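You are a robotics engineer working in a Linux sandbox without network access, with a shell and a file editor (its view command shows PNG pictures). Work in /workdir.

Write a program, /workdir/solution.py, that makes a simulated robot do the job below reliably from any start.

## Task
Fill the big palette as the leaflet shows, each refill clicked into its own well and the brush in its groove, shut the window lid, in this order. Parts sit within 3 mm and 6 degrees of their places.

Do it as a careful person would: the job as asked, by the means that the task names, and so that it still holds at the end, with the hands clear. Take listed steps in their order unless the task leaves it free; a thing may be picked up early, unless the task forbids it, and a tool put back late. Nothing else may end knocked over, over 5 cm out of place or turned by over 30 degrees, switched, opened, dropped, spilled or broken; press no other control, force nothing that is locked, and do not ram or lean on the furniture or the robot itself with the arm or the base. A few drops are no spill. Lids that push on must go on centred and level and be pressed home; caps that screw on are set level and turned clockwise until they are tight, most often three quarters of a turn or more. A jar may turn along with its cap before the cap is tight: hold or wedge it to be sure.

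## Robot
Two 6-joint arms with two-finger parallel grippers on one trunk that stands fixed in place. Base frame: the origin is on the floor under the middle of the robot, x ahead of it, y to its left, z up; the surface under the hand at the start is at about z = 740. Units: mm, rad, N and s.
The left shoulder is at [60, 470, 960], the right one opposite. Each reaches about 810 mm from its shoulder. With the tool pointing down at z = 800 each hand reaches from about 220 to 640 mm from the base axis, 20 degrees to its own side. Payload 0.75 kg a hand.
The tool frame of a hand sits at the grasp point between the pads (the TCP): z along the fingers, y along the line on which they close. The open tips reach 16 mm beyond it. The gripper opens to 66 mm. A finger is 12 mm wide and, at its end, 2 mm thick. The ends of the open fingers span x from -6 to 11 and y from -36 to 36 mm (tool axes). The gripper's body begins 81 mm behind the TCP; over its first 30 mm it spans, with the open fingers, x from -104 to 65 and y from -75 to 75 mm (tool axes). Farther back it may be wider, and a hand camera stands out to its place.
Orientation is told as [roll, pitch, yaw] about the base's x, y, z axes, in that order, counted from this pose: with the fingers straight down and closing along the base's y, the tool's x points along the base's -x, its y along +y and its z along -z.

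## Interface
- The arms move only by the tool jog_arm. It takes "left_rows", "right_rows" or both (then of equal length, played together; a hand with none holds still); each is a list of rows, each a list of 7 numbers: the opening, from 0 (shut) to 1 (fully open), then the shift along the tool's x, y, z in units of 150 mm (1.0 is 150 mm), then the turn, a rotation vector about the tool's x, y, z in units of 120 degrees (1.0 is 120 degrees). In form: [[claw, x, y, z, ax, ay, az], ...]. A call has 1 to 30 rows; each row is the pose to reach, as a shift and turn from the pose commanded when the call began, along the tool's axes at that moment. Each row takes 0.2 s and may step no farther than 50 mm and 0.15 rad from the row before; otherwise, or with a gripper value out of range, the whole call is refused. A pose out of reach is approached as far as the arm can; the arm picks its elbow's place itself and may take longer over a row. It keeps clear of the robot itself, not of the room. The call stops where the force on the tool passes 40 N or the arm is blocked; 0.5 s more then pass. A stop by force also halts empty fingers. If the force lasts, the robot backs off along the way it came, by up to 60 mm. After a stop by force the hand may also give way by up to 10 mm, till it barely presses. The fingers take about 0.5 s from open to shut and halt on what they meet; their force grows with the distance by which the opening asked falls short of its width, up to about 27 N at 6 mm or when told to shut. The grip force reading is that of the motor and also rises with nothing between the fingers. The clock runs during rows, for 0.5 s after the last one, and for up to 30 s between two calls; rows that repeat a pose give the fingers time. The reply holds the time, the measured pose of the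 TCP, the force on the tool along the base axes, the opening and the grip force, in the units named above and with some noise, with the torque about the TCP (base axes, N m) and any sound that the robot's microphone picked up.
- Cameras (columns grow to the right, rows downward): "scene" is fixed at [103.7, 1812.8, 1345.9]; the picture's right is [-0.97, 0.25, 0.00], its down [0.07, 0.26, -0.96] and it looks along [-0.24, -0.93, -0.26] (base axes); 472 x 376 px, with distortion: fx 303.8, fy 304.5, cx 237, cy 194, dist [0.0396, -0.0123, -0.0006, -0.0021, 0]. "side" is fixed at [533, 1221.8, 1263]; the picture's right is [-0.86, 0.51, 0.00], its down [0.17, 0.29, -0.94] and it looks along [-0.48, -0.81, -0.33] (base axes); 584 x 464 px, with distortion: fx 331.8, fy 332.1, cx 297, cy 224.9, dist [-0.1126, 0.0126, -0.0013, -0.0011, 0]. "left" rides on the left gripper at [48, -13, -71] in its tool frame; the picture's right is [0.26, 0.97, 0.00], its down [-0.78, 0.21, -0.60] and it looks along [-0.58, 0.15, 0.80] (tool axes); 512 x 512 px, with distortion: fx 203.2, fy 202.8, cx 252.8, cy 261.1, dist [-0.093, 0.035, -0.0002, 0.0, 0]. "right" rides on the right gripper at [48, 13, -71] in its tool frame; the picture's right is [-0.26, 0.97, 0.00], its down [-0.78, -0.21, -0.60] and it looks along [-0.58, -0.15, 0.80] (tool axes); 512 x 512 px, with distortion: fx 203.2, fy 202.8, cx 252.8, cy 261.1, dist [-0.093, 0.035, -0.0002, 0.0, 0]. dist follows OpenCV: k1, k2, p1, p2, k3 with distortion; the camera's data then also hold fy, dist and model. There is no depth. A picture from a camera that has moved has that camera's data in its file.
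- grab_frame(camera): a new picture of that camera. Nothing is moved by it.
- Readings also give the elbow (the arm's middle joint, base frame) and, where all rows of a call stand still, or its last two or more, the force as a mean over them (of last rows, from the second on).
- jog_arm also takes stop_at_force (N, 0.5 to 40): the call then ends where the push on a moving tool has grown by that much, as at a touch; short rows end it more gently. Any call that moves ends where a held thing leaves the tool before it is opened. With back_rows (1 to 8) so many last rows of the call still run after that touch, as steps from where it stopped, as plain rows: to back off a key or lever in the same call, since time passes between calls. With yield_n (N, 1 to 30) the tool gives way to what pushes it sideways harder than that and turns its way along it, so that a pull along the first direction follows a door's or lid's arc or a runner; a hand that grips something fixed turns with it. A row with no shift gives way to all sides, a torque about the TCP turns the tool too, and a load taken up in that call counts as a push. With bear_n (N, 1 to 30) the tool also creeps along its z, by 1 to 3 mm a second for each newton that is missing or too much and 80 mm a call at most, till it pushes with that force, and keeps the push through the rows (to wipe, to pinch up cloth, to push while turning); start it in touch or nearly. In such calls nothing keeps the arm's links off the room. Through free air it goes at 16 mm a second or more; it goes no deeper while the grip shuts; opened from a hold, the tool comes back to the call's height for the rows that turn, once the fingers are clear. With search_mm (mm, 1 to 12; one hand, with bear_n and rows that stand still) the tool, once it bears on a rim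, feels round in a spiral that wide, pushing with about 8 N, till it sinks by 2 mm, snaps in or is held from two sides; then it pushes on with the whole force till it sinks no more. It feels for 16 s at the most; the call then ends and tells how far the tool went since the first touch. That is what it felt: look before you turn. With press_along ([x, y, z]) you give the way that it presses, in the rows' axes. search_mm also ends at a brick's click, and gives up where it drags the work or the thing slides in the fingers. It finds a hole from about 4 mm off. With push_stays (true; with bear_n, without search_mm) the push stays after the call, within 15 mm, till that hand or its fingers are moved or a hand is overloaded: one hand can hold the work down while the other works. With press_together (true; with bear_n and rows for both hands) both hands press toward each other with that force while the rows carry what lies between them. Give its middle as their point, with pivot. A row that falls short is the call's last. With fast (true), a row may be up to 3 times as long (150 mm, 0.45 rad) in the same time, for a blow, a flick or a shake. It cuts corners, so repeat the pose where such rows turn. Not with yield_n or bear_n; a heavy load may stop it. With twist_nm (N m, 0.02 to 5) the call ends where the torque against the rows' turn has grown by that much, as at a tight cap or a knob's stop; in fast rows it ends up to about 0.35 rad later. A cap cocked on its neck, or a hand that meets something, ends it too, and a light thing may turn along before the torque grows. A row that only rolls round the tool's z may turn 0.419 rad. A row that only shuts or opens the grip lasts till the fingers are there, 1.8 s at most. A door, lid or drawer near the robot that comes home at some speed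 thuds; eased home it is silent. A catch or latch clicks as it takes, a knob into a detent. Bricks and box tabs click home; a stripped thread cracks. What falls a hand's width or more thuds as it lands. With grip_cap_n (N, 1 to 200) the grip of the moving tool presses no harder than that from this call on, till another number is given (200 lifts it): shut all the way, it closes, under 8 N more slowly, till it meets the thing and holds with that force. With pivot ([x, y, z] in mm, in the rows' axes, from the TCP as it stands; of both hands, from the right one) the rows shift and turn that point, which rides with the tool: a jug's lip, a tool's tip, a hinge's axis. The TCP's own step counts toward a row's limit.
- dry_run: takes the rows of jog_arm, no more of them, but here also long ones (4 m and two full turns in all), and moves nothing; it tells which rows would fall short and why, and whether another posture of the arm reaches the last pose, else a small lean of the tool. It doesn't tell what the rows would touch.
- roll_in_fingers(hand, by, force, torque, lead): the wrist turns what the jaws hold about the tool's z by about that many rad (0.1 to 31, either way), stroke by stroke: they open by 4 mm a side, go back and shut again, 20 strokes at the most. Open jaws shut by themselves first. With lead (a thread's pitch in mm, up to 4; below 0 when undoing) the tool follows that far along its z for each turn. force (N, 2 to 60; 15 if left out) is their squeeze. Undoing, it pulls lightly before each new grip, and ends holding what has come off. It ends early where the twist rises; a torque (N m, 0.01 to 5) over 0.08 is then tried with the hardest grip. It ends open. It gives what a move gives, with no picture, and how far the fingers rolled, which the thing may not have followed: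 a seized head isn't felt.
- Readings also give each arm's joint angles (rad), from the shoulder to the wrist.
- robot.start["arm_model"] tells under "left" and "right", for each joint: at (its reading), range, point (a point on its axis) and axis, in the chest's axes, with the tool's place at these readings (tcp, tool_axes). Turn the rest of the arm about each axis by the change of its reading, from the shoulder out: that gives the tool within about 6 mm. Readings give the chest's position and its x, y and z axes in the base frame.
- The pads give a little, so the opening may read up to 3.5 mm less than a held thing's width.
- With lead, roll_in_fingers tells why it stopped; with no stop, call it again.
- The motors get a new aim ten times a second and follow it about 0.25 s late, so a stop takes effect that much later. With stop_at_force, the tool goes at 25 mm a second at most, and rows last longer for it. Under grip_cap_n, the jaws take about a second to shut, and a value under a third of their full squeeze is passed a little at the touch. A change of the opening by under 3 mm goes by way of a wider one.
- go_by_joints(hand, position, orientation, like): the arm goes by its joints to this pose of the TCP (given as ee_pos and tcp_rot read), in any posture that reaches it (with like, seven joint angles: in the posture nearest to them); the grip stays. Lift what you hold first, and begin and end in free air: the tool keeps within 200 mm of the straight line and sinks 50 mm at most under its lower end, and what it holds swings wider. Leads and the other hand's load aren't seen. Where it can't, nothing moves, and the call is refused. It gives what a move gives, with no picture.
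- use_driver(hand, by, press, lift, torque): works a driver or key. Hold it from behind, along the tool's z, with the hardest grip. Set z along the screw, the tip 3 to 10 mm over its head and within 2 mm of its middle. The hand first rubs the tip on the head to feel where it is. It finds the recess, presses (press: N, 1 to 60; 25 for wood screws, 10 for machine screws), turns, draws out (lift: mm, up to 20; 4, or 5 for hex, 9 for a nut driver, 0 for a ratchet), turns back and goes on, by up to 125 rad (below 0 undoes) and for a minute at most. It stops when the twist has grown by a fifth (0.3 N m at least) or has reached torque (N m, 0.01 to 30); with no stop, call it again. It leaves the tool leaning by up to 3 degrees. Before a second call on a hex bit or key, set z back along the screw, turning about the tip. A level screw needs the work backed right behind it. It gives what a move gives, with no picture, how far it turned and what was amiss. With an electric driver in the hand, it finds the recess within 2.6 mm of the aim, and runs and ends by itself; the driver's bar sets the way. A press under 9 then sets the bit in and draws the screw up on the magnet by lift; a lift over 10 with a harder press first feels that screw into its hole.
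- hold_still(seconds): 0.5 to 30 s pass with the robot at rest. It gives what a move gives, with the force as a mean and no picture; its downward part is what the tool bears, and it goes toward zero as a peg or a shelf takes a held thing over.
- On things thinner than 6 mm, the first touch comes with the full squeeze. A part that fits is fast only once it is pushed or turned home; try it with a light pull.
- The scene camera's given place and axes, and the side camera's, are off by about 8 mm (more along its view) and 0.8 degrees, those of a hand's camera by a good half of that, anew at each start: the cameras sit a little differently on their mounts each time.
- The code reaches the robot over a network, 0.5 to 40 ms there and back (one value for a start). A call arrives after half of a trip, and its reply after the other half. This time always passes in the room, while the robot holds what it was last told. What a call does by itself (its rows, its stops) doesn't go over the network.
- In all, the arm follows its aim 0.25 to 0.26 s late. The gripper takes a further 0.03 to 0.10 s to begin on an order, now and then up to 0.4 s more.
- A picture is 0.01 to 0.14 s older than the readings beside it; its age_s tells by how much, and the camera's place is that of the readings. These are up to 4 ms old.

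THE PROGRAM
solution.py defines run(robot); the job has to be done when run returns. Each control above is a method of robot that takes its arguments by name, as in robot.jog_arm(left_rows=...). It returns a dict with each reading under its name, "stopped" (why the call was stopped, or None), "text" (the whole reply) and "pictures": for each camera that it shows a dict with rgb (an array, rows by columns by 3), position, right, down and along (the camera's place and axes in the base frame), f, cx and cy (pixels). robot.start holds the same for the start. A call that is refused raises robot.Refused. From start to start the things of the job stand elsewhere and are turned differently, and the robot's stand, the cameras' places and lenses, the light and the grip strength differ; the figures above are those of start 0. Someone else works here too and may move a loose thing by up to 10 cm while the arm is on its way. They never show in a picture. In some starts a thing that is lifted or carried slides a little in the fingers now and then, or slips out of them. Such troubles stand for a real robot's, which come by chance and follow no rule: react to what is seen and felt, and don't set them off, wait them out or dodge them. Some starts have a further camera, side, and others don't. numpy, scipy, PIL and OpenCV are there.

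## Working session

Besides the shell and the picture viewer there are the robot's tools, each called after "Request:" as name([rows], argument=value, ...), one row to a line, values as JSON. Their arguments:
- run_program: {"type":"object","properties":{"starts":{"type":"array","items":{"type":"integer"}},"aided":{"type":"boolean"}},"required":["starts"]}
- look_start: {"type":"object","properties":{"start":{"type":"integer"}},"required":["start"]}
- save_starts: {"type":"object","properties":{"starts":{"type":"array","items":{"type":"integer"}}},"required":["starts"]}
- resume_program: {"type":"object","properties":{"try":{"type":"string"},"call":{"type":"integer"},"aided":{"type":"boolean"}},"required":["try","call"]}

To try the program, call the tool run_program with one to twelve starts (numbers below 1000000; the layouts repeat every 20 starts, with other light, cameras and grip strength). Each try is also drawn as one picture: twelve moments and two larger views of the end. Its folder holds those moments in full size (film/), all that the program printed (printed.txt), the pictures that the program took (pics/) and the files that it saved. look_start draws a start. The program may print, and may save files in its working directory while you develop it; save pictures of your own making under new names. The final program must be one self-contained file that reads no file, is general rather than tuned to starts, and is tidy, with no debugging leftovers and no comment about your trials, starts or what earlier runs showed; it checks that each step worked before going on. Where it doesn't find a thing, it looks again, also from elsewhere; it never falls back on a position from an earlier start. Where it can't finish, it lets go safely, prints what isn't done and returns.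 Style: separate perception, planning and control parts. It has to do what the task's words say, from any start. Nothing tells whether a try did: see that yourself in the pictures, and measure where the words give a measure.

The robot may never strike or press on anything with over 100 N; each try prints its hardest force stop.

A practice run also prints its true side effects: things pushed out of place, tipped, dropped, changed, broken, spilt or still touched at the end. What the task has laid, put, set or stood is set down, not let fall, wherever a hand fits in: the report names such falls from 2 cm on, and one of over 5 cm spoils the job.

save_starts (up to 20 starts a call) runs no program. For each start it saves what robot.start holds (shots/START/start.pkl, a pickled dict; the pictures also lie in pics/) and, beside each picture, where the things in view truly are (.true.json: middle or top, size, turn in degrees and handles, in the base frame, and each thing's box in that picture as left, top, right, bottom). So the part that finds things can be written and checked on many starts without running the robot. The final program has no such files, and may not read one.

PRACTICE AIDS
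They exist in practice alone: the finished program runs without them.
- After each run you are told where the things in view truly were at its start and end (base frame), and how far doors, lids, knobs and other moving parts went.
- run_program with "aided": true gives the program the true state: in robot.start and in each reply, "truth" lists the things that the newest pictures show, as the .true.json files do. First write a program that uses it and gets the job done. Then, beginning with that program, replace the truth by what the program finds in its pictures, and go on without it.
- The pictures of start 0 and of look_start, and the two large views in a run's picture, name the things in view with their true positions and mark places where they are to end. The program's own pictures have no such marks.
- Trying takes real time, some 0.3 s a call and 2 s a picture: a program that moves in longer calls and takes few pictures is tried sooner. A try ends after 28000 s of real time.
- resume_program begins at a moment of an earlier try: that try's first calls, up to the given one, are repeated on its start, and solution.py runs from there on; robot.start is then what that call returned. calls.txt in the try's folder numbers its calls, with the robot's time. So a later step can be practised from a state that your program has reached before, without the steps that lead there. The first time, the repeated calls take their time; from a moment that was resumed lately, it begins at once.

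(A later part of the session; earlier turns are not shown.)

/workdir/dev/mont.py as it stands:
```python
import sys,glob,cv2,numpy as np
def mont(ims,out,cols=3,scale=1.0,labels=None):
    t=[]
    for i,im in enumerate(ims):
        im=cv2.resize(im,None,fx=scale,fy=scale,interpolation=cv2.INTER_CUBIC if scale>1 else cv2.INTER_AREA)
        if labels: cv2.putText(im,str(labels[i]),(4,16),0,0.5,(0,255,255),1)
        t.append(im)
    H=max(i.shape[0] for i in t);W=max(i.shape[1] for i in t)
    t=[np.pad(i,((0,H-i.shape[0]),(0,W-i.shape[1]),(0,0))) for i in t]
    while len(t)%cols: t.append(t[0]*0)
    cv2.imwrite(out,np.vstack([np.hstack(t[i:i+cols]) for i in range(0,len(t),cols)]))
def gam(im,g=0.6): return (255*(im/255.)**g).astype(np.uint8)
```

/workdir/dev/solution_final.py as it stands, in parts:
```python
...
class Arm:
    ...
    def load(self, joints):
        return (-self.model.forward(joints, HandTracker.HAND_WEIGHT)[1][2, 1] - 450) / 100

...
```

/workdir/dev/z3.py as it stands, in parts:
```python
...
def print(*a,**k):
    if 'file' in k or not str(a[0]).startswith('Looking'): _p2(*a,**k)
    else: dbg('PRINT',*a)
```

Request:
run_program(starts=[701,728,755,764,787,815,821,848,877,899,906,931])

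```text
start 701: the program ran to its end; ended at 609 s after 421 calls; force stops 0; side effects: none; picture: runs/041_start701/film.png
truly, at the start (base frame, mm): pink eye brush middle [375.0, -380.0, 761.0], turned 0.0 degrees; pearl highlighter refill middle [375.0, 122.0, 759.0], turned -90.0 degrees; gold highlighter refill middle [285.0, 55.0, 759.0], turned -90.0 degrees; copper highlighter refill middle [465.0, 122.0, 759.0], turned -90.0 degrees; rose highlighter refill middle [465.0, 55.0, 759.0], turned -90.0 degrees; lilac highlighter refill middle [285.0, 122.0, 759.0], turned -90.0 degrees; bronze highlighter refill middle [375.0, 55.0, 759.0], turned -90.0 degrees; ivory eyeshadow refill middle [375.0, -322.0, 759.0], turned 90.0 degrees; peach eyeshadow refill middle [409.0, -262.0, 759.0], turned 90.0 degrees; cherry eyeshadow refill middle [443.0, -322.0, 759.0], turned 90.0 degrees; plum eyeshadow refill middle [273.0, -262.0, 759.0], turned 90.0 degrees; navy eyeshadow refill middle [307.0, -322.0, 759.0], turned 90.0 degrees; moss eyeshadow refill middle [477.0, -262.0, 759.0], turned 90.0 degrees; charcoal eyeshadow refill middle [341.0, -262.0, 759.0], turned 90.0 degrees; window lid middle [445.0, -110.0, 750.0], turned to 180.0 degrees (shut 0.0, open 180.0); big refill palette middle [307.0, -110.0, 754.0], turned -90.0 degrees
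truly, at the end (base frame, mm): pink eye brush middle [314.0, -111.0, 758.0], turned -91.0 degrees; pearl highlighter refill middle [269.0, -23.0, 758.0], turned -91.0 degrees; gold highlighter refill middle [268.0, -58.0, 758.0], turned -91.0 degrees; copper highlighter refill middle [268.0, -93.0, 758.0], turned -90.0 degrees; rose highlighter refill middle [268.0, -127.0, 758.0], turned -91.0 degrees; lilac highlighter refill middle [267.0, -162.0, 758.0], turned -90.0 degrees; bronze highlighter refill middle [267.0, -197.0, 758.0], turned -91.0 degrees; plum eyeshadow refill middle [350.0, -111.0, 758.0], turned 89.0 degrees; navy eyeshadow refill middle [350.0, -142.0, 758.0], turned 90.0 degrees; moss eyeshadow refill middle [350.0, -172.0, 758.0], turned 90.0 degrees; charcoal eyeshadow refill middle [349.0, -203.0, 758.0], turned 89.0 degrees; window lid middle [303.0, -110.0, 766.0], turned to -0.0 degrees (shut 0.0, open 180.0); white wash cloth middle [505.0, -542.0, 759.0]; white tray middle [325.0, -762.0, 757.0], turned -90.0 degrees
truly, parts that move: window lid turns from 0 (shut) to 180 (open) degrees: 180 at the start, -0 to 180 on the way, -0 at the end
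Done: the refills and the brush are in place, and the lid is shut.

start 728: the program ran to its end; ended at 718 s after 492 calls; force stops 0; side effects: none; picture: runs/041_start728/film.png
truly, at the start (base frame, mm): pink eye brush middle [375.0, -430.0, 761.0], turned 0.0 degrees; pearl highlighter refill middle [375.0, 72.0, 759.0], turned -90.0 degrees; gold highlighter refill middle [285.0, 5.0, 759.0], turned -90.0 degrees; copper highlighter refill middle [465.0, 72.0, 759.0], turned -90.0 degrees; rose highlighter refill middle [465.0, 5.0, 759.0], turned -90.0 degrees; lilac highlighter refill middle [285.0, 72.0, 759.0], turned -90.0 degrees; bronze highlighter refill middle [375.0, 5.0, 759.0], turned -90.0 degrees; ivory eyeshadow refill middle [375.0, -372.0, 759.0], turned 90.0 degrees; peach eyeshadow refill middle [409.0, -312.0, 759.0], turned 90.0 degrees; cherry eyeshadow refill middle [443.0, -372.0, 759.0], turned 90.0 degrees; plum eyeshadow refill middle [273.0, -312.0, 759.0], turned 90.0 degrees; navy eyeshadow refill middle [307.0, -372.0, 759.0], turned 90.0 degrees; moss eyeshadow refill middle [477.0, -312.0, 759.0], turned 90.0 degrees; charcoal eyeshadow refill middle [341.0, -312.0, 759.0], turned 90.0 degrees; window lid middle [445.0, -160.0, 750.0], turned to 180.0 degrees (shut 0.0, open 180.0); big refill palette middle [307.0, -160.0, 754.0], turned -90.0 degrees
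truly, at the end (base frame, mm): pink eye brush middle [315.0, -163.0, 758.0], turned -90.0 degrees; pearl highlighter refill middle [269.0, -74.0, 758.0], turned -90.0 degrees; gold highlighter refill middle [269.0, -109.0, 758.0], turned -91.0 degrees; copper highlighter refill middle [269.0, -143.0, 758.0], turned -90.0 degrees; rose highlighter refill middle [268.0, -178.0, 758.0], turned -90.0 degrees; lilac highlighter refill middle [268.0, -213.0, 758.0], turned -90.0 degrees; bronze highlighter refill middle [268.0, -248.0, 758.0], turned -90.0 degrees; ivory eyeshadow refill middle [351.0, -70.0, 758.0], turned 89.0 degrees; peach eyeshadow refill middle [351.0, -100.0, 758.0], turned 89.0 degrees; cherry eyeshadow refill middle [351.0, -131.0, 758.0], turned 88.0 degrees; plum eyeshadow refill middle [351.0, -161.0, 758.0], turned 90.0 degrees; navy eyeshadow refill middle [351.0, -192.0, 758.0], turned 90.0 degrees; moss eyeshadow refill middle [351.0, -223.0, 758.0], turned 89.0 degrees; charcoal eyeshadow refill middle [350.0, -253.0, 758.0], turned 89.0 degrees; window lid middle [304.0, -161.0, 766.0], turned to -0.0 degrees (shut 0.0, open 180.0); white wash cloth middle [505.0, -591.0, 759.0]
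truly, parts that move: window lid turns from 0 (shut) to 180 (open) degrees: 180 at the start, -0 to 180 on the way, -0 at the end
Looking again: stopped in row 3 (left hand): the held thing left the tool; the commanded pose is now the measured one.
Done: the refills and the brush are in place, and the lid is shut.

start 755: the program ran to its end; ended at 646 s after 436 calls; force stops 0; side effects: none; picture: runs/041_start755/film.png
truly, at the start (base frame, mm): pink eye brush middle [375.0, -430.0, 761.0], turned 0.0 degrees; pearl highlighter refill middle [375.0, 72.0, 759.0], turned -90.0 degrees; gold highlighter refill middle [285.0, 5.0, 759.0], turned -90.0 degrees; copper highlighter refill middle [465.0, 72.0, 759.0], turned -90.0 degrees; rose highlighter refill middle [465.0, 5.0, 759.0], turned -90.0 degrees; lilac highlighter refill middle [285.0, 72.0, 759.0], turned -90.0 degrees; bronze highlighter refill middle [375.0, 5.0, 759.0], turned -90.0 degrees; ivory eyeshadow refill middle [375.0, -372.0, 759.0], turned 90.0 degrees; peach eyeshadow refill middle [409.0, -312.0, 759.0], turned 90.0 degrees; cherry eyeshadow refill middle [443.0, -372.0, 759.0], turned 90.0 degrees; plum eyeshadow refill middle [273.0, -312.0, 759.0], turned 90.0 degrees; navy eyeshadow refill middle [307.0, -372.0, 759.0], turned 90.0 degrees; moss eyeshadow refill middle [477.0, -312.0, 759.0], turned 90.0 degrees; charcoal eyeshadow refill middle [341.0, -312.0, 759.0], turned 90.0 degrees; window lid middle [445.0, -160.0, 750.0], turned to 180.0 degrees (shut 0.0, open 180.0); big refill palette middle [307.0, -160.0, 754.0], turned -90.0 degrees
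truly, at the end (base frame, mm): pink eye brush middle [316.0, -162.0, 758.0], turned -90.0 degrees; pearl highlighter refill middle [270.0, -74.0, 758.0], turned -91.0 degrees; gold highlighter refill middle [270.0, -109.0, 758.0], turned -91.0 degrees; copper highlighter refill middle [269.0, -144.0, 758.0], turned -90.0 degrees; rose highlighter refill middle [269.0, -178.0, 758.0], turned -91.0 degrees; lilac highlighter refill middle [269.0, -213.0, 758.0], turned -91.0 degrees; bronze highlighter refill middle [268.0, -248.0, 758.0], turned -90.0 degrees; peach eyeshadow refill middle [352.0, -101.0, 758.0], turned 90.0 degrees; cherry eyeshadow refill middle [352.0, -131.0, 758.0], turned 90.0 degrees; plum eyeshadow refill middle [352.0, -162.0, 758.0], turned 90.0 degrees; navy eyeshadow refill middle [351.0, -193.0, 758.0], turned 89.0 degrees; moss eyeshadow refill middle [351.0, -223.0, 758.0], turned 88.0 degrees; charcoal eyeshadow refill middle [351.0, -254.0, 758.0], turned 89.0 degrees; window lid middle [305.0, -161.0, 766.0], turned to -0.0 degrees (shut 0.0, open 180.0); white wash cloth middle [505.0, -592.0, 759.0]; big refill palette middle [307.0, -161.0, 754.0], turned -91.0 degrees
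truly, parts that move: window lid turns from 0 (shut) to 180 (open) degrees: 180 at the start, -0 to 180 on the way, -0 at the end
Looking again: stopped in row 3 (right hand): the held thing left the tool; the commanded pose is now the measured one.
Done: the refills and the brush are in place, and the lid is shut.

start 764: the program ran to its end; ended at 627 s after 437 calls; force stops 0; side effects: none; picture: runs/041_start764/film.png
truly, at the start (base frame, mm): pink eye brush middle [375.0, -380.0, 761.0], turned 0.0 degrees; pearl highlighter refill middle [375.0, 122.0, 759.0], turned -90.0 degrees; gold highlighter refill middle [285.0, 55.0, 759.0], turned -90.0 degrees; copper highlighter refill middle [465.0, 122.0, 759.0], turned -90.0 degrees; rose highlighter refill middle [465.0, 55.0, 759.0], turned -90.0 degrees; lilac highlighter refill middle [285.0, 122.0, 759.0], turned -90.0 degrees; bronze highlighter refill middle [375.0, 55.0, 759.0], turned -90.0 degrees; ivory eyeshadow refill middle [375.0, -322.0, 759.0], turned 90.0 degrees; peach eyeshadow refill middle [409.0, -262.0, 759.0], turned 90.0 degrees; cherry eyeshadow refill middle [443.0, -322.0, 759.0], turned 90.0 degrees; plum eyeshadow refill middle [273.0, -262.0, 759.0], turned 90.0 degrees; navy eyeshadow refill middle [307.0, -322.0, 759.0], turned 90.0 degrees; moss eyeshadow refill middle [477.0, -262.0, 759.0], turned 90.0 degrees; charcoal eyeshadow refill middle [341.0, -262.0, 759.0], turned 90.0 degrees; window lid middle [445.0, -110.0, 750.0], turned to 180.0 degrees (shut 0.0, open 180.0); big refill palette middle [307.0, -110.0, 754.0], turned -90.0 degrees
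truly, at the end (base frame, mm): pink eye brush middle [314.0, -111.0, 758.0], turned -90.0 degrees; pearl highlighter refill middle [268.0, -23.0, 758.0], turned -90.0 degrees; gold highlighter refill middle [268.0, -58.0, 758.0], turned -90.0 degrees; copper highlighter refill middle [268.0, -93.0, 758.0], turned -90.0 degrees; rose highlighter refill middle [268.0, -128.0, 758.0], turned -90.0 degrees; lilac highlighter refill middle [268.0, -162.0, 758.0], turned -90.0 degrees; bronze highlighter refill middle [268.0, -197.0, 758.0], turned -90.0 degrees; ivory eyeshadow refill middle [351.0, -19.0, 758.0], turned 91.0 degrees; peach eyeshadow refill middle [351.0, -49.0, 758.0], turned 90.0 degrees; cherry eyeshadow refill middle [350.0, -80.0, 758.0], turned 90.0 degrees; plum eyeshadow refill middle [350.0, -110.0, 758.0], turned 90.0 degrees; navy eyeshadow refill middle [350.0, -141.0, 758.0], turned 89.0 degrees; moss eyeshadow refill middle [350.0, -172.0, 758.0], turned 90.0 degrees; charcoal eyeshadow refill middle [350.0, -202.0, 758.0], turned 92.0 degrees; window lid middle [303.0, -110.0, 766.0], turned to -0.0 degrees (shut 0.0, open 180.0); white wash cloth middle [505.0, -542.0, 759.0]
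truly, parts that move: window lid turns from 0 (shut) to 180 (open) degrees: 180 at the start, -0 to 180 on the way, -0 at the end
Done: the refills and the brush are in place, and the lid is shut.

start 787: the program ran to its end; ended at 688 s after 480 calls; force stops 0; side effects: none; picture: runs/041_start787/film.png
truly, at the start (base frame, mm): pink eye brush middle [425.0, -430.0, 761.0], turned 0.0 degrees; pearl highlighter refill middle [425.0, 72.0, 759.0], turned -90.0 degrees; gold highlighter refill middle [335.0, 5.0, 759.0], turned -90.0 degrees; copper highlighter refill middle [515.0, 72.0, 759.0], turned -90.0 degrees; rose highlighter refill middle [515.0, 5.0, 759.0], turned -90.0 degrees; lilac highlighter refill middle [335.0, 72.0, 759.0], turned -90.0 degrees; bronze highlighter refill middle [425.0, 5.0, 759.0], turned -90.0 degrees; ivory eyeshadow refill middle [425.0, -372.0, 759.0], turned 90.0 degrees; peach eyeshadow refill middle [459.0, -312.0, 759.0], turned 90.0 degrees; cherry eyeshadow refill middle [493.0, -372.0, 759.0], turned 90.0 degrees; plum eyeshadow refill middle [323.0, -312.0, 759.0], turned 90.0 degrees; navy eyeshadow refill middle [357.0, -372.0, 759.0], turned 90.0 degrees; moss eyeshadow refill middle [527.0, -312.0, 759.0], turned 90.0 degrees; charcoal eyeshadow refill middle [391.0, -312.0, 759.0], turned 90.0 degrees; window lid middle [495.0, -160.0, 750.0], turned to 180.0 degrees (shut 0.0, open 180.0); big refill palette middle [357.0, -160.0, 754.0], turned -90.0 degrees
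truly, at the end (base frame, mm): pink eye brush middle [366.0, -162.0, 758.0], turned -89.0 degrees; pearl highlighter refill middle [319.0, -75.0, 758.0], turned -89.0 degrees; gold highlighter refill middle [319.0, -110.0, 758.0], turned -89.0 degrees; copper highlighter refill middle [320.0, -145.0, 758.0], turned -89.0 degrees; rose highlighter refill middle [320.0, -179.0, 758.0], turned -89.0 degrees; lilac highlighter refill middle [320.0, -214.0, 758.0], turned -89.0 degrees; bronze highlighter refill middle [321.0, -249.0, 758.0], turned -89.0 degrees; ivory eyeshadow refill middle [402.0, -69.0, 758.0], turned 89.0 degrees; peach eyeshadow refill middle [402.0, -100.0, 758.0], turned 90.0 degrees; cherry eyeshadow refill middle [402.0, -131.0, 758.0], turned 92.0 degrees; plum eyeshadow refill middle [402.0, -161.0, 758.0], turned 90.0 degrees; navy eyeshadow refill middle [403.0, -192.0, 758.0], turned 90.0 degrees; moss eyeshadow refill middle [403.0, -222.0, 758.0], turned 90.0 degrees; charcoal eyeshadow refill middle [403.0, -253.0, 758.0], turned 90.0 degrees; window lid middle [355.0, -162.0, 766.0], turned to -0.0 degrees (shut 0.0, open 180.0); white wash cloth middle [555.0, -592.0, 759.0]
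truly, parts that move: window lid turns from 0 (shut) to 180 (open) degrees: 180 at the start, -0 to 180 on the way, -0 at the end
Done: the refills and the brush are in place, and the lid is shut.

start 815: the program ran to its end; ended at 664 s after 464 calls; force stops 0; side effects: none; picture: runs/041_start815/film.png
truly, at the start (base frame, mm): pink eye brush middle [375.0, -430.0, 761.0], turned 0.0 degrees; pearl highlighter refill middle [375.0, 72.0, 759.0], turned -90.0 degrees; gold highlighter refill middle [285.0, 5.0, 759.0], turned -90.0 degrees; copper highlighter refill middle [465.0, 72.0, 759.0], turned -90.0 degrees; rose highlighter refill middle [465.0, 5.0, 759.0], turned -90.0 degrees; lilac highlighter refill middle [285.0, 72.0, 759.0], turned -90.0 degrees; bronze highlighter refill middle [375.0, 5.0, 759.0], turned -90.0 degrees; ivory eyeshadow refill middle [375.0, -372.0, 759.0], turned 90.0 degrees; peach eyeshadow refill middle [409.0, -312.0, 759.0], turned 90.0 degrees; cherry eyeshadow refill middle [443.0, -372.0, 759.0], turned 90.0 degrees; plum eyeshadow refill middle [273.0, -312.0, 759.0], turned 90.0 degrees; navy eyeshadow refill middle [307.0, -372.0, 759.0], turned 90.0 degrees; moss eyeshadow refill middle [477.0, -312.0, 759.0], turned 90.0 degrees; charcoal eyeshadow refill middle [341.0, -312.0, 759.0], turned 90.0 degrees; window lid middle [445.0, -160.0, 750.0], turned to 180.0 degrees (shut 0.0, open 180.0); white wash cloth middle [505.0, -592.0, 759.0]
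truly, at the end (base frame, mm): pink eye brush middle [315.0, -160.0, 758.0], turned -90.0 degrees; pearl highlighter refill middle [268.0, -74.0, 758.0], turned -90.0 degrees; gold highlighter refill middle [268.0, -108.0, 759.0], turned -90.0 degrees; copper highlighter refill middle [268.0, -143.0, 758.0], turned -90.0 degrees; rose highlighter refill middle [268.0, -178.0, 758.0], turned -90.0 degrees; lilac highlighter refill middle [268.0, -213.0, 758.0], turned -90.0 degrees; bronze highlighter refill middle [268.0, -248.0, 758.0], turned -90.0 degrees; ivory eyeshadow refill middle [351.0, -69.0, 758.0], turned 90.0 degrees; peach eyeshadow refill middle [351.0, -100.0, 758.0], turned 90.0 degrees; cherry eyeshadow refill middle [351.0, -131.0, 758.0], turned 90.0 degrees; plum eyeshadow refill middle [350.0, -161.0, 758.0], turned 88.0 degrees; navy eyeshadow refill middle [350.0, -192.0, 758.0], turned 89.0 degrees; moss eyeshadow refill middle [350.0, -222.0, 758.0], turned 89.0 degrees; charcoal eyeshadow refill middle [350.0, -253.0, 758.0], turned 89.0 degrees; window lid middle [303.0, -161.0, 766.0], turned to -0.0 degrees (shut 0.0, open 180.0); white wash cloth middle [505.0, -592.0, 759.0]
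truly, parts that move: window lid turns from 0 (shut) to 180 (open) degrees: 180 at the start, -0 to 180 on the way, -0 at the end
Done: the refills and the brush are in place, and the lid is shut.

start 821: the program ran to its end; ended at 595 s after 396 calls; force stops 0; side effects: none; picture: runs/041_start821/film.png
truly, at the start (base frame, mm): pink eye brush middle [375.0, -380.0, 761.0], turned 0.0 degrees; pearl highlighter refill middle [375.0, 122.0, 759.0], turned -90.0 degrees; gold highlighter refill middle [285.0, 55.0, 759.0], turned -90.0 degrees; copper highlighter refill middle [465.0, 122.0, 759.0], turned -90.0 degrees; rose highlighter refill middle [465.0, 55.0, 759.0], turned -90.0 degrees; lilac highlighter refill middle [285.0, 122.0, 759.0], turned -90.0 degrees; bronze highlighter refill middle [375.0, 55.0, 759.0], turned -90.0 degrees; ivory eyeshadow refill middle [375.0, -322.0, 759.0], turned 90.0 degrees; peach eyeshadow refill middle [409.0, -262.0, 759.0], turned 90.0 degrees; cherry eyeshadow refill middle [443.0, -322.0, 759.0], turned 90.0 degrees; plum eyeshadow refill middle [273.0, -262.0, 759.0], turned 90.0 degrees; navy eyeshadow refill middle [307.0, -322.0, 759.0], turned 90.0 degrees; moss eyeshadow refill middle [477.0, -262.0, 759.0], turned 90.0 degrees; charcoal eyeshadow refill middle [341.0, -262.0, 759.0], turned 90.0 degrees; window lid middle [445.0, -110.0, 750.0], turned to 180.0 degrees (shut 0.0, open 180.0); big refill palette middle [307.0, -110.0, 754.0], turned -90.0 degrees
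truly, at the end (base frame, mm): pink eye brush middle [318.0, -111.0, 758.0], turned -90.0 degrees; pearl highlighter refill middle [270.0, -24.0, 758.0], turned -90.0 degrees; gold highlighter refill middle [270.0, -59.0, 758.0], turned -90.0 degrees; copper highlighter refill middle [270.0, -94.0, 758.0], turned -90.0 degrees; rose highlighter refill middle [270.0, -129.0, 758.0], turned -90.0 degrees; lilac highlighter refill middle [270.0, -163.0, 758.0], turned -90.0 degrees; bronze highlighter refill middle [270.0, -198.0, 758.0], turned -90.0 degrees; plum eyeshadow refill middle [352.0, -111.0, 758.0], turned 90.0 degrees; navy eyeshadow refill middle [352.0, -142.0, 758.0], turned 91.0 degrees; moss eyeshadow refill middle [352.0, -172.0, 758.0], turned 90.0 degrees; charcoal eyeshadow refill middle [352.0, -203.0, 758.0], turned 90.0 degrees; window lid middle [305.0, -111.0, 766.0], turned to -0.0 degrees (shut 0.0, open 180.0); white wash cloth middle [505.0, -542.0, 759.0]; white tray middle [325.0, -762.0, 757.0], turned -90.0 degrees
truly, parts that move: window lid turns from 0 (shut) to 180 (open) degrees: 180 at the start, -0 to 180 on the way, -0 at the end
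Done: the refills and the brush are in place, and the lid is shut.

start 848: the program ran to its end; ended at 662 s after 468 calls; force stops 0; side effects: none; picture: runs/041_start848/film.png
truly, at the start (base frame, mm): pink eye brush middle [375.0, -430.0, 761.0], turned 0.0 degrees; pearl highlighter refill middle [375.0, 72.0, 759.0], turned -90.0 degrees; gold highlighter refill middle [285.0, 5.0, 759.0], turned -90.0 degrees; copper highlighter refill middle [465.0, 72.0, 759.0], turned -90.0 degrees; rose highlighter refill middle [465.0, 5.0, 759.0], turned -90.0 degrees; lilac highlighter refill middle [285.0, 72.0, 759.0], turned -90.0 degrees; bronze highlighter refill middle [375.0, 5.0, 759.0], turned -90.0 degrees; ivory eyeshadow refill middle [375.0, -372.0, 759.0], turned 90.0 degrees; peach eyeshadow refill middle [409.0, -312.0, 759.0], turned 90.0 degrees; cherry eyeshadow refill middle [443.0, -372.0, 759.0], turned 90.0 degrees; plum eyeshadow refill middle [273.0, -312.0, 759.0], turned 90.0 degrees; navy eyeshadow refill middle [307.0, -372.0, 759.0], turned 90.0 degrees; moss eyeshadow refill middle [477.0, -312.0, 759.0], turned 90.0 degrees; charcoal eyeshadow refill middle [341.0, -312.0, 759.0], turned 90.0 degrees; window lid middle [445.0, -160.0, 750.0], turned to 180.0 degrees (shut 0.0, open 180.0); big refill palette middle [307.0, -160.0, 754.0], turned -90.0 degrees
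truly, at the end (base frame, mm): pink eye brush middle [316.0, -161.0, 758.0], turned -90.0 degrees; pearl highlighter refill middle [269.0, -75.0, 758.0], turned -90.0 degrees; gold highlighter refill middle [269.0, -109.0, 758.0], turned -90.0 degrees; copper highlighter refill middle [269.0, -144.0, 758.0], turned -90.0 degrees; rose highlighter refill middle [269.0, -179.0, 758.0], turned -90.0 degrees; lilac highlighter refill middle [269.0, -214.0, 758.0], turned -90.0 degrees; bronze highlighter refill middle [268.0, -249.0, 758.0], turned -90.0 degrees; ivory eyeshadow refill middle [351.0, -70.0, 758.0], turned 91.0 degrees; peach eyeshadow refill middle [351.0, -101.0, 758.0], turned 91.0 degrees; cherry eyeshadow refill middle [351.0, -131.0, 758.0], turned 91.0 degrees; plum eyeshadow refill middle [351.0, -162.0, 758.0], turned 91.0 degrees; navy eyeshadow refill middle [351.0, -192.0, 758.0], turned 85.0 degrees; moss eyeshadow refill middle [351.0, -223.0, 758.0], turned 90.0 degrees; charcoal eyeshadow refill middle [351.0, -254.0, 758.0], turned 90.0 degrees; window lid middle [304.0, -162.0, 766.0], turned to -0.0 degrees (shut 0.0, open 180.0); white wash cloth middle [505.0, -592.0, 759.0]
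truly, parts that move: window lid turns from 0 (shut) to 180 (open) degrees: 180 at the start, -0 to 180 on the way, -0 at the end
Done: the refills and the brush are in place, and the lid is shut.

start 877: the program ran to its end; ended at 709 s after 501 calls; force stops 0; side effects: none; picture: runs/041_start877/film.png
truly, at the start (base frame, mm): pink eye brush middle [475.0, -380.0, 761.0], turned 0.0 degrees; pearl highlighter refill middle [475.0, 122.0, 759.0], turned -90.0 degrees; gold highlighter refill middle [385.0, 55.0, 759.0], turned -90.0 degrees; copper highlighter refill middle [565.0, 122.0, 759.0], turned -90.0 degrees; rose highlighter refill middle [565.0, 55.0, 759.0], turned -90.0 degrees; lilac highlighter refill middle [385.0, 122.0, 759.0], turned -90.0 degrees; bronze highlighter refill middle [475.0, 55.0, 759.0], turned -90.0 degrees; ivory eyeshadow refill middle [475.0, -322.0, 759.0], turned 90.0 degrees; peach eyeshadow refill middle [509.0, -262.0, 759.0], turned 90.0 degrees; cherry eyeshadow refill middle [543.0, -322.0, 759.0], turned 90.0 degrees; plum eyeshadow refill middle [373.0, -262.0, 759.0], turned 90.0 degrees; navy eyeshadow refill middle [407.0, -322.0, 759.0], turned 90.0 degrees; moss eyeshadow refill middle [577.0, -262.0, 759.0], turned 90.0 degrees; charcoal eyeshadow refill middle [441.0, -262.0, 759.0], turned 90.0 degrees; window lid middle [545.0, -110.0, 750.0], turned to 180.0 degrees (shut 0.0, open 180.0); big refill palette middle [407.0, -110.0, 754.0], turned -90.0 degrees
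truly, at the end (base frame, mm): pink eye brush middle [415.0, -110.0, 758.0], turned -90.0 degrees; pearl highlighter refill middle [368.0, -24.0, 758.0], turned -90.0 degrees; gold highlighter refill middle [368.0, -58.0, 758.0], turned -90.0 degrees; copper highlighter refill middle [368.0, -93.0, 758.0], turned -90.0 degrees; rose highlighter refill middle [367.0, -128.0, 758.0], turned -90.0 degrees; lilac highlighter refill middle [367.0, -163.0, 758.0], turned -90.0 degrees; bronze highlighter refill middle [367.0, -198.0, 758.0], turned -90.0 degrees; ivory eyeshadow refill middle [450.0, -19.0, 758.0], turned 93.0 degrees; peach eyeshadow refill middle [450.0, -50.0, 758.0], turned 99.0 degrees; cherry eyeshadow refill middle [450.0, -80.0, 758.0], turned 93.0 degrees; plum eyeshadow refill middle [450.0, -111.0, 758.0], turned 91.0 degrees; navy eyeshadow refill middle [450.0, -141.0, 758.0], turned 91.0 degrees; moss eyeshadow refill middle [450.0, -172.0, 758.0], turned 91.0 degrees; charcoal eyeshadow refill middle [450.0, -203.0, 758.0], turned 84.0 degrees; window lid middle [403.0, -111.0, 766.0], turned to -0.0 degrees (shut 0.0, open 180.0); white wash cloth middle [605.0, -541.0, 759.0]
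truly, parts that move: window lid turns from 0 (shut) to 180 (open) degrees: 180 at the start, -0 to 180 on the way, -0 at the end
Done: the refills and the brush are in place, and the lid is shut.

start 899: the program ran to its end; ended at 596 s after 435 calls; force stops 0; side effects: none; picture: runs/041_start899/film.png
truly, at the start (base frame, mm): pink eye brush middle [425.0, -330.0, 761.0], turned 0.0 degrees; pearl highlighter refill middle [425.0, 172.0, 759.0], turned -90.0 degrees; gold highlighter refill middle [335.0, 105.0, 759.0], turned -90.0 degrees; copper highlighter refill middle [515.0, 172.0, 759.0], turned -90.0 degrees; rose highlighter refill middle [515.0, 105.0, 759.0], turned -90.0 degrees; lilac highlighter refill middle [335.0, 172.0, 759.0], turned -90.0 degrees; bronze highlighter refill middle [425.0, 105.0, 759.0], turned -90.0 degrees; ivory eyeshadow refill middle [425.0, -272.0, 759.0], turned 90.0 degrees; peach eyeshadow refill middle [459.0, -212.0, 759.0], turned 90.0 degrees; cherry eyeshadow refill middle [493.0, -272.0, 759.0], turned 90.0 degrees; plum eyeshadow refill middle [323.0, -212.0, 759.0], turned 90.0 degrees; navy eyeshadow refill middle [357.0, -272.0, 759.0], turned 90.0 degrees; moss eyeshadow refill middle [527.0, -212.0, 759.0], turned 90.0 degrees; charcoal eyeshadow refill middle [391.0, -212.0, 759.0], turned 90.0 degrees; window lid middle [495.0, -60.0, 750.0], turned to 180.0 degrees (shut 0.0, open 180.0); big refill palette middle [357.0, -60.0, 754.0], turned -90.0 degrees
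truly, at the end (base frame, mm): pink eye brush middle [365.0, -58.0, 758.0], turned -92.0 degrees; pearl highlighter refill middle [320.0, 30.0, 758.0], turned -91.0 degrees; gold highlighter refill middle [320.0, -5.0, 758.0], turned -91.0 degrees; copper highlighter refill middle [319.0, -40.0, 758.0], turned -91.0 degrees; rose highlighter refill middle [318.0, -75.0, 758.0], turned -91.0 degrees; lilac highlighter refill middle [318.0, -109.0, 758.0], turned -91.0 degrees; bronze highlighter refill middle [317.0, -144.0, 758.0], turned -92.0 degrees; ivory eyeshadow refill middle [403.0, 33.0, 758.0], turned 89.0 degrees; peach eyeshadow refill middle [402.0, 2.0, 758.0], turned 90.0 degrees; plum eyeshadow refill middle [401.0, -59.0, 758.0], turned 90.0 degrees; navy eyeshadow refill middle [400.0, -89.0, 758.0], turned 89.0 degrees; moss eyeshadow refill middle [400.0, -120.0, 758.0], turned 90.0 degrees; charcoal eyeshadow refill middle [399.0, -151.0, 758.0], turned 92.0 degrees; window lid middle [354.0, -58.0, 766.0], turned to -0.0 degrees (shut 0.0, open 180.0); white wash cloth middle [555.0, -492.0, 759.0]; white tray middle [375.0, -712.0, 757.0], turned -90.0 degrees
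truly, parts that move: window lid turns from 0 (shut) to 180 (open) degrees: 180 at the start, -0 to 180 on the way, -0 at the end
Done: the refills and the brush are in place, and the lid is shut.

start 906: the program ran to its end; ended at 586 s after 414 calls; force stops 0; side effects: none; picture: runs/041_start906/film.png
truly, at the start (base frame, mm): pink eye brush middle [375.0, -330.0, 761.0], turned 0.0 degrees; pearl highlighter refill middle [375.0, 172.0, 759.0], turned -90.0 degrees; gold highlighter refill middle [285.0, 105.0, 759.0], turned -90.0 degrees; copper highlighter refill middle [465.0, 172.0, 759.0], turned -90.0 degrees; rose highlighter refill middle [465.0, 105.0, 759.0], turned -90.0 degrees; lilac highlighter refill middle [285.0, 172.0, 759.0], turned -90.0 degrees; bronze highlighter refill middle [375.0, 105.0, 759.0], turned -90.0 degrees; ivory eyeshadow refill middle [375.0, -272.0, 759.0], turned 90.0 degrees; peach eyeshadow refill middle [409.0, -212.0, 759.0], turned 90.0 degrees; cherry eyeshadow refill middle [443.0, -272.0, 759.0], turned 90.0 degrees; plum eyeshadow refill middle [273.0, -212.0, 759.0], turned 90.0 degrees; navy eyeshadow refill middle [307.0, -272.0, 759.0], turned 90.0 degrees; moss eyeshadow refill middle [477.0, -212.0, 759.0], turned 90.0 degrees; charcoal eyeshadow refill middle [341.0, -212.0, 759.0], turned 90.0 degrees; window lid middle [445.0, -60.0, 750.0], turned to 180.0 degrees (shut 0.0, open 180.0); big refill palette middle [307.0, -60.0, 754.0], turned -90.0 degrees
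truly, at the end (base frame, mm): pink eye brush middle [315.0, -61.0, 758.0], turned -90.0 degrees; pearl highlighter refill middle [269.0, 27.0, 758.0], turned -91.0 degrees; gold highlighter refill middle [269.0, -8.0, 758.0], turned -90.0 degrees; copper highlighter refill middle [269.0, -43.0, 758.0], turned -90.0 degrees; rose highlighter refill middle [269.0, -78.0, 758.0], turned -90.0 degrees; lilac highlighter refill middle [268.0, -112.0, 758.0], turned -90.0 degrees; bronze highlighter refill middle [268.0, -147.0, 758.0], turned -90.0 degrees; ivory eyeshadow refill middle [351.0, 31.0, 758.0], turned 91.0 degrees; peach eyeshadow refill middle [351.0, 1.0, 758.0], turned 89.0 degrees; cherry eyeshadow refill middle [351.0, -30.0, 758.0], turned 90.0 degrees; plum eyeshadow refill middle [351.0, -60.0, 758.0], turned 89.0 degrees; navy eyeshadow refill middle [351.0, -91.0, 758.0], turned 89.0 degrees; moss eyeshadow refill middle [351.0, -122.0, 758.0], turned 89.0 degrees; charcoal eyeshadow refill middle [351.0, -152.0, 758.0], turned 91.0 degrees; window lid middle [304.0, -60.0, 766.0], turned to -0.0 degrees (shut 0.0, open 180.0); white wash cloth middle [505.0, -492.0, 759.0]
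truly, parts that move: window lid turns from 0 (shut) to 180 (open) degrees: 180 at the start, -0 to 180 on the way, -0 at the end
Done: the refills and the brush are in place, and the lid is shut.

start 931: the program ran to its end; ended at 621 s after 439 calls; force stops 0; side effects: none; picture: runs/041_start931/film.png
truly, at the start (base frame, mm): pink eye brush middle [375.0, -330.0, 761.0], turned 0.0 degrees; pearl highlighter refill middle [375.0, 172.0, 759.0], turned -90.0 degrees; gold highlighter refill middle [285.0, 105.0, 759.0], turned -90.0 degrees; copper highlighter refill middle [465.0, 172.0, 759.0], turned -90.0 degrees; rose highlighter refill middle [465.0, 105.0, 759.0], turned -90.0 degrees; lilac highlighter refill middle [285.0, 172.0, 759.0], turned -90.0 degrees; bronze highlighter refill middle [375.0, 105.0, 759.0], turned -90.0 degrees; ivory eyeshadow refill middle [375.0, -272.0, 759.0], turned 90.0 degrees; peach eyeshadow refill middle [409.0, -212.0, 759.0], turned 90.0 degrees; cherry eyeshadow refill middle [443.0, -272.0, 759.0], turned 90.0 degrees; plum eyeshadow refill middle [273.0, -212.0, 759.0], turned 90.0 degrees; navy eyeshadow refill middle [307.0, -272.0, 759.0], turned 90.0 degrees; moss eyeshadow refill middle [477.0, -212.0, 759.0], turned 90.0 degrees; charcoal eyeshadow refill middle [341.0, -212.0, 759.0], turned 90.0 degrees; window lid middle [445.0, -60.0, 750.0], turned to 180.0 degrees (shut 0.0, open 180.0); big refill palette middle [307.0, -60.0, 754.0], turned -90.0 degrees
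truly, at the end (base frame, mm): pink eye brush middle [316.0, -58.0, 758.0], turned -91.0 degrees; pearl highlighter refill middle [269.0, 29.0, 758.0], turned -90.0 degrees; gold highlighter refill middle [269.0, -6.0, 758.0], turned -90.0 degrees; copper highlighter refill middle [269.0, -40.0, 758.0], turned -90.0 degrees; rose highlighter refill middle [269.0, -75.0, 758.0], turned -91.0 degrees; lilac highlighter refill middle [268.0, -110.0, 758.0], turned -91.0 degrees; bronze highlighter refill middle [268.0, -145.0, 758.0], turned -90.0 degrees; ivory eyeshadow refill middle [352.0, 33.0, 758.0], turned 93.0 degrees; peach eyeshadow refill middle [352.0, 3.0, 758.0], turned 90.0 degrees; cherry eyeshadow refill middle [352.0, -28.0, 758.0], turned 90.0 degrees; plum eyeshadow refill middle [351.0, -58.0, 758.0], turned 91.0 degrees; navy eyeshadow refill middle [351.0, -89.0, 758.0], turned 90.0 degrees; moss eyeshadow refill middle [351.0, -120.0, 758.0], turned 90.0 degrees; charcoal eyeshadow refill middle [351.0, -150.0, 758.0], turned 91.0 degrees; window lid middle [304.0, -58.0, 766.0], turned to -0.0 degrees (shut 0.0, open 180.0); white wash cloth middle [505.0, -491.0, 759.0]
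truly, parts that move: window lid turns from 0 (shut) to 180 (open) degrees: 180 at the start, -0 to 180 on the way, -0 at the end
Done: the refills and the brush are in place, and the lid is shut.
```

```bash
cd /workdir/dev && cat > t1.py <<'E'
from mont import *
import pickle,collections,json
ims=[];lab=[]
for d in sorted(glob.glob('/workdir/runs/041_*')):
    f=sorted(glob.glob(d+'/pics/*.png'))[-1];im=gam(cv2.imread(f),.7);ims.append(im[60:380,60:460]);lab.append(d[-3:]+' '+f.split('/')[-1])
mont(ims,'/workdir/v/a.png',3,1.1,lab)
Z=collections.defaultdict(list)
for p in sorted(glob.glob('/workdir/runs/0[234]*/log.pkl')):
    V=[l for l in pickle.load(open(p,'rb')) if l[0]=='view']
    if not V or 'gold' not in V[-1][9]: continue
    for k in 'pearl gold copper rose lilac bronze'.split():
        t=V[-1][9].get(k)
        if t: Z[t['centre'][2]].append((p.split('/')[-2],k,t.get('tilt')))
for z in sorted(Z): print(z,len(Z[z]),Z[z][:3] if len(Z[z])<12 else '')
print(t)
E
python3 t1.py; grep -h -A3 "push" ../runs/040_start535/dbg.txt | grep -E "push|heard" | head -30 | cut -c1-150
```

```text
758.0 225 
759.0 74 
763.0 1 [('022_start30', 'gold', 24)]
{'name': 'bronze highlighter refill', 'centre': [272.0, -197.0, 758.0], 'size': [28.0, 49.0, 8.0], 'yaw': -90.0, 'tilt': 0, 'foot_top_z': [754.0, 762.0]}
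32 62   push 2 [2.4 0.8 1.7] F [0.3, 0.8, 5.2] T [-34.  88.   9.] -90.0 0
36 66   push 2 [1.6 1.3 2. ] F [-3.6, 8.8, 4.8] T [-35.  88.   9.] -90.0 0
41 70   push 2 [-0.4 -0.4  3.1] F [-3.8, 6.4, 4.6] T [-37.  86.  10.] -90.0 0
42 71   push 2 [-0.5 -0.2  3. ] F [-4.4, 7.4, 3.6] T [-37.  87.  10.] -90.0 0
43 72   push 3 [-0.5 -0.1  2.9] F [1.0, -2.7, 6.8] T [-37.  87.  10.] -90.0 0
44 73   push 4 [-0.5 -0.1  2.8] F [-1.1, 0.4, 7.3] T [-37.  87.  10.] -90.0 0
52 84    heard snap push
52 84   push 7 [0.8 1.1 0.4] F [4.8, -9.4, 8.8] T [-36.  87.   6.] -90.0 0
79 121   push 2 [ 0.8 -0.3  1.8] F [1.8, 5.8, -3.2] T [-36.  52.   7.] -90.0 2
80 122   push 2 [-0.2 -0.2  1.8] F [0.0, 2.6, 1.7] T [-37.  52.   7.] -90.0 1
90 135    heard snap push
90 135   push 7 [ 0.8 -1.2  0.4] F [3.4, 4.6, 7.4] T [-36.  52.   6.] -90.0 0
117 174   push 2 [-0.6 -0.   0.8] F [-1.1, 1.0, 4.0] T [-36.  18.   7.] -90.0 1
127 187    heard snap push
127 187   push 7 [0.2 2.5 0.6] F [1.1, -1.1, 8.4] T [-36.  18.   6.] -90.0 0
147 220   push 2 [ 0.1 -0.3  1.7] F [3.3, 3.4, -5.7] T [-36. -18.   7.] -90.0 0
158 234    heard snap push
158 234   push 7 [ 1.1 -1.3  0.6] F [1.8, 1.9, 5.2] T [-37. -18.   6.] -90.0 0
172 255   push 2 [ 0.1 -0.6  1.9] F [2.7, 2.2, -4.3] T [-36. -53.   7.] -89.0 1
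181 267    heard snap push
181 267   push 7 [-0.2 -0.4  0.5] F [1.6, 1.9, 5.4] T [-36. -53.   6.] -90.0 0
200 292   push 2 [-0.2  0.1  1.8] F [1.5, 2.1, -1.3] T [-36. -87.   8.] -90.0 1
208 302    heard snap push
208 302   push 7 [-0.1 -2.6  0.4] F [-0.8, -0.7, 3.3] T [-36. -88.   6.] -90.0 1
223 325   push 2 [-0.1  0.5  1.7] F [0.7, 2.0, 5.3] T [46. 92.  7.] 90.0 2
231 334    heard snap push
231 334   push 7 [ 1.2 -1.4  1. ] F [4.9, 6.2, 9.4] T [46. 92.  6.] 90.0 1
252 360   push 2 [ 0.9 -0.3  1.2] F [-0.7, -2.5, 3.3] T [47. 61.  7.] 89.0 3
253 361   push 2 [ 0.7 -0.7  1. ] F [3.4, 3.7, 4.6] T [46. 61.  7.] 89.0 3
254 362   push 3 [ 0.6 -0.6  1. ] F [1.7, 1.6, 7.6] T [46. 61.  7.] 89.0 3
```

View /workdir/v/a.png

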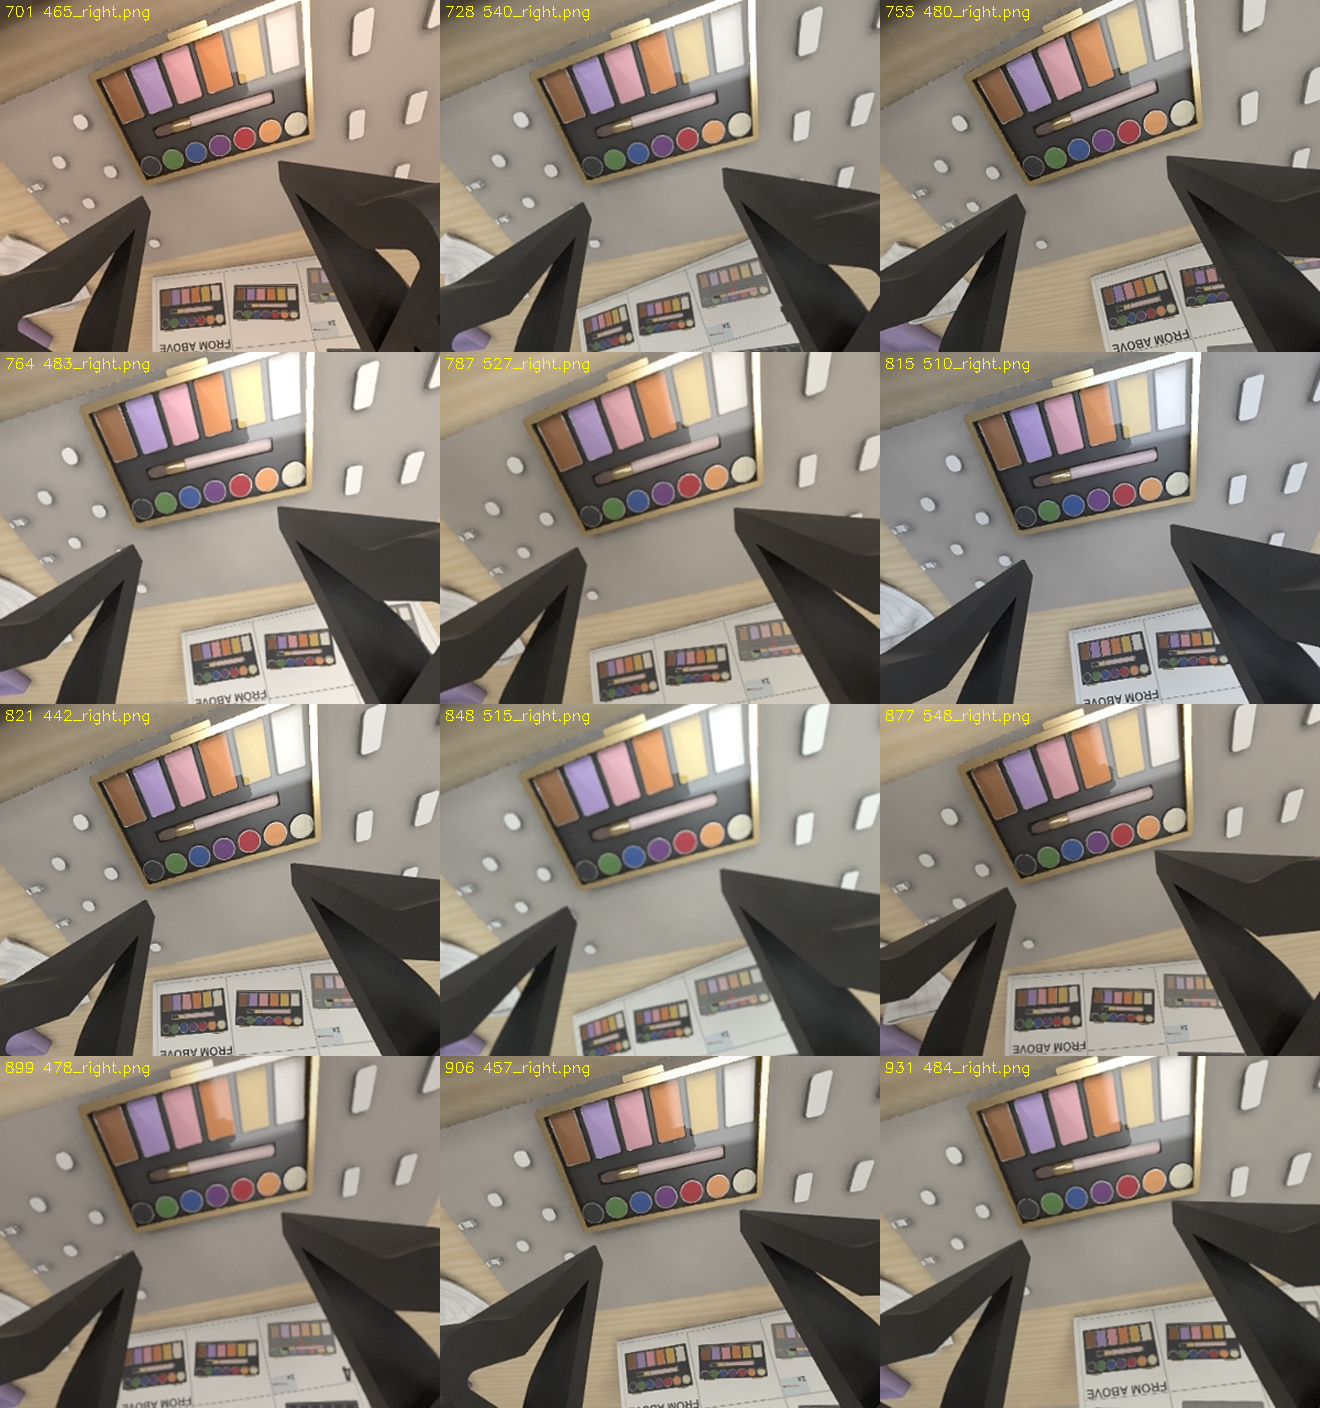

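```bash
cd /workdir/dev && cat > t1.py <<'E'
import pickle,collections,json,glob,numpy as np
names='pearl gold copper rose lilac bronze ivory peach cherry plum navy moss charcoal'.split()
Z=collections.Counter();snd=collections.Counter()
for p in sorted(glob.glob('/workdir/runs/0[1234]*/log.pkl')):
    try: L=pickle.load(open(p,'rb'))
    except Exception as e: continue
    for l in L:
        if l[0]=='call' and l[3].get('heard'): snd[str(l[3]['heard'])]+=1
    V=[l for l in L if l[0]=='view']
    if not V or len(V[-1])<12 or not isinstance(V[-1][9],dict): continue
    for k,pt in zip(names,V[-1][11]):
        t=V[-1][9].get(k)
        if t and pt[4]:
            Z[t['centre'][2]]+=1
            if t['centre'][2]!=758: print(p.split('/')[-2],k,t)
print(Z,snd)
out=[]
for f in sorted(glob.glob('/workdir/runs/041_start815/pics/*.json'))[:34]:
    n=f.split('/')[-1][:-5];p=json.load(open(f))['position'];out.append(f'{n[:5]}:{p[0]:.0f},{p[1]:.0f},{p[2]-756:.0f}')
print(' '.join(out))
E
python3 t1.py; sed -n 1,175p ../runs/041_start815/calls.txt | awk '{printf "%s%s:%s ", ($4=="grab_frame"?"\nG":""),$1,$2}'
```

```text
023_start40 peach {'name': 'peach eyeshadow refill', 'centre': [355.0, -1.0, 760.0], 'size': [26.0, 26.0, 8.0], 'yaw': 107.0, 'tilt': 12, 'foot_top_z': [752.0, 768.0]}
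023_start48 moss {'name': 'moss eyeshadow refill', 'centre': [430.0, -308.0, 752.0], 'size': [26.0, 26.0, 8.0], 'yaw': -92.0, 'tilt': 180, 'foot_top_z': [748.0, 756.0]}
025_start65 gold {'name': 'gold highlighter refill', 'centre': [320.0, -9.0, 759.0], 'size': [28.0, 49.0, 8.0], 'yaw': -88.0, 'tilt': 0, 'foot_top_z': [755.0, 763.0]}
025_start67 moss {'name': 'moss eyeshadow refill', 'centre': [456.0, -234.0, 754.0], 'size': [26.0, 26.0, 8.0], 'yaw': -102.0, 'tilt': 180, 'foot_top_z': [750.0, 758.0]}
Counter({758.0: 482, 760.0: 1, 752.0: 1, 759.0: 1, 754.0: 1}) Counter({'snap': 674, 'click': 37, 'pop': 34, 'thud': 1})
000_l:347,456,350 000_r:281,-397,419 000_s:127,-1336,501 000_s:-412,880,1381 001_l:347,456,350 002_r:281,-397,419 007_l:235,-45,249 012_r:289,-348,226 015_r:394,-348,226 017_r:325,-227,222 020_r:263,10,218 026_l:401,68,132 041_l:292,-82,117 064_l:291,-80,129 077_r:269,-44,109 087_r:253,-155,96 095_r:253,-155,109 102_l:479,98,124 112_l:298,28,107 122_l:299,28,122 128_r:272,-44,110 137_r:256,-193,96 160_r:254,-190,109 172_r:470,9,126 185_r:275,-176,110 194_r:275,-174,125 204_r:290,80,123 212_r:274,-202,110 225_r:275,-203,124 236_r:381,21,125 243_r:275,-230,111 255_r:276,-230,125 264_r:382,-329,117 278_r:359,-27,103

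G1:0.5 
G2:4.0 3:9.8 4:14.9 
G5:14.9 6:24.4 7:25.9 8:28.0 
G9:28.0 10:32.1 
G11:32.1 12:36.6 
G13:36.6 14:43.7 
G15:43.8 16:50.1 17:51.7 18:56.2 
G19:56.2 20:57.4 21:58.7 22:59.6 23:60.6 24:61.5 25:62.5 26:63.4 27:64.3 28:66.1 29:67.4 30:70.2 31:71.2 
G32:71.2 33:72.5 34:73.4 35:74.3 36:75.3 37:76.2 38:77.1 39:78.1 40:79.0 41:80.0 42:80.9 43:81.8 44:82.8 45:83.8 46:84.9 47:85.8 48:86.8 49:88.4 50:89.8 
G51:89.8 52:93.4 53:94.3 54:95.3 55:96.2 56:97.2 57:98.5 58:104.8 59:106.6 60:110.9 
G61:110.9 62:112.1 63:113.5 64:114.4 65:115.3 66:117.1 67:118.2 68:120.2 69:121.1 
G70:121.2 71:122.5 72:123.4 73:124.3 74:125.3 75:126.6 76:128.2 
G77:128.2 78:134.4 79:135.9 80:142.8 81:144.1 
G82:144.1 83:145.2 84:146.3 85:147.2 86:148.2 87:150.1 88:151.3 89:154.1 90:155.0 
G91:155.0 92:156.2 93:157.2 94:158.1 95:159.1 96:160.0 97:160.9 98:162.1 99:163.6 
G100:163.7 101:170.8 102:173.3 103:174.9 104:179.2 
G105:179.2 106:180.4 107:181.7 108:182.7 109:184.4 110:185.6 111:187.9 112:188.9 
G113:188.9 114:190.2 115:191.2 116:192.1 117:193.1 118:194.0 119:194.9 120:195.9 121:196.8 122:197.8 123:198.7 124:199.7 125:200.6 126:201.5 127:202.5 128:203.4 129:204.4 130:205.3 131:206.3 132:207.4 133:208.9 
G134:209.0 135:212.6 136:213.5 137:214.5 138:215.4 139:216.4 140:217.3 141:218.7 142:226.2 143:227.8 
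G144:227.8 145:228.9 146:230.1 147:231.0 148:231.9 149:232.9 150:233.8 151:234.7 152:236.7 153:237.8 154:242.3 155:243.2 
G156:243.2 157:244.6 158:245.5 159:246.4 160:247.6 161:248.5 162:249.5 163:250.6 164:252.3 
G165:252.3 166:255.9 167:257.3 168:258.2 169:259.2 170:260.1 171:261.1 172:262.6 173:267.3 
G174:267.3 175:268.5 
```

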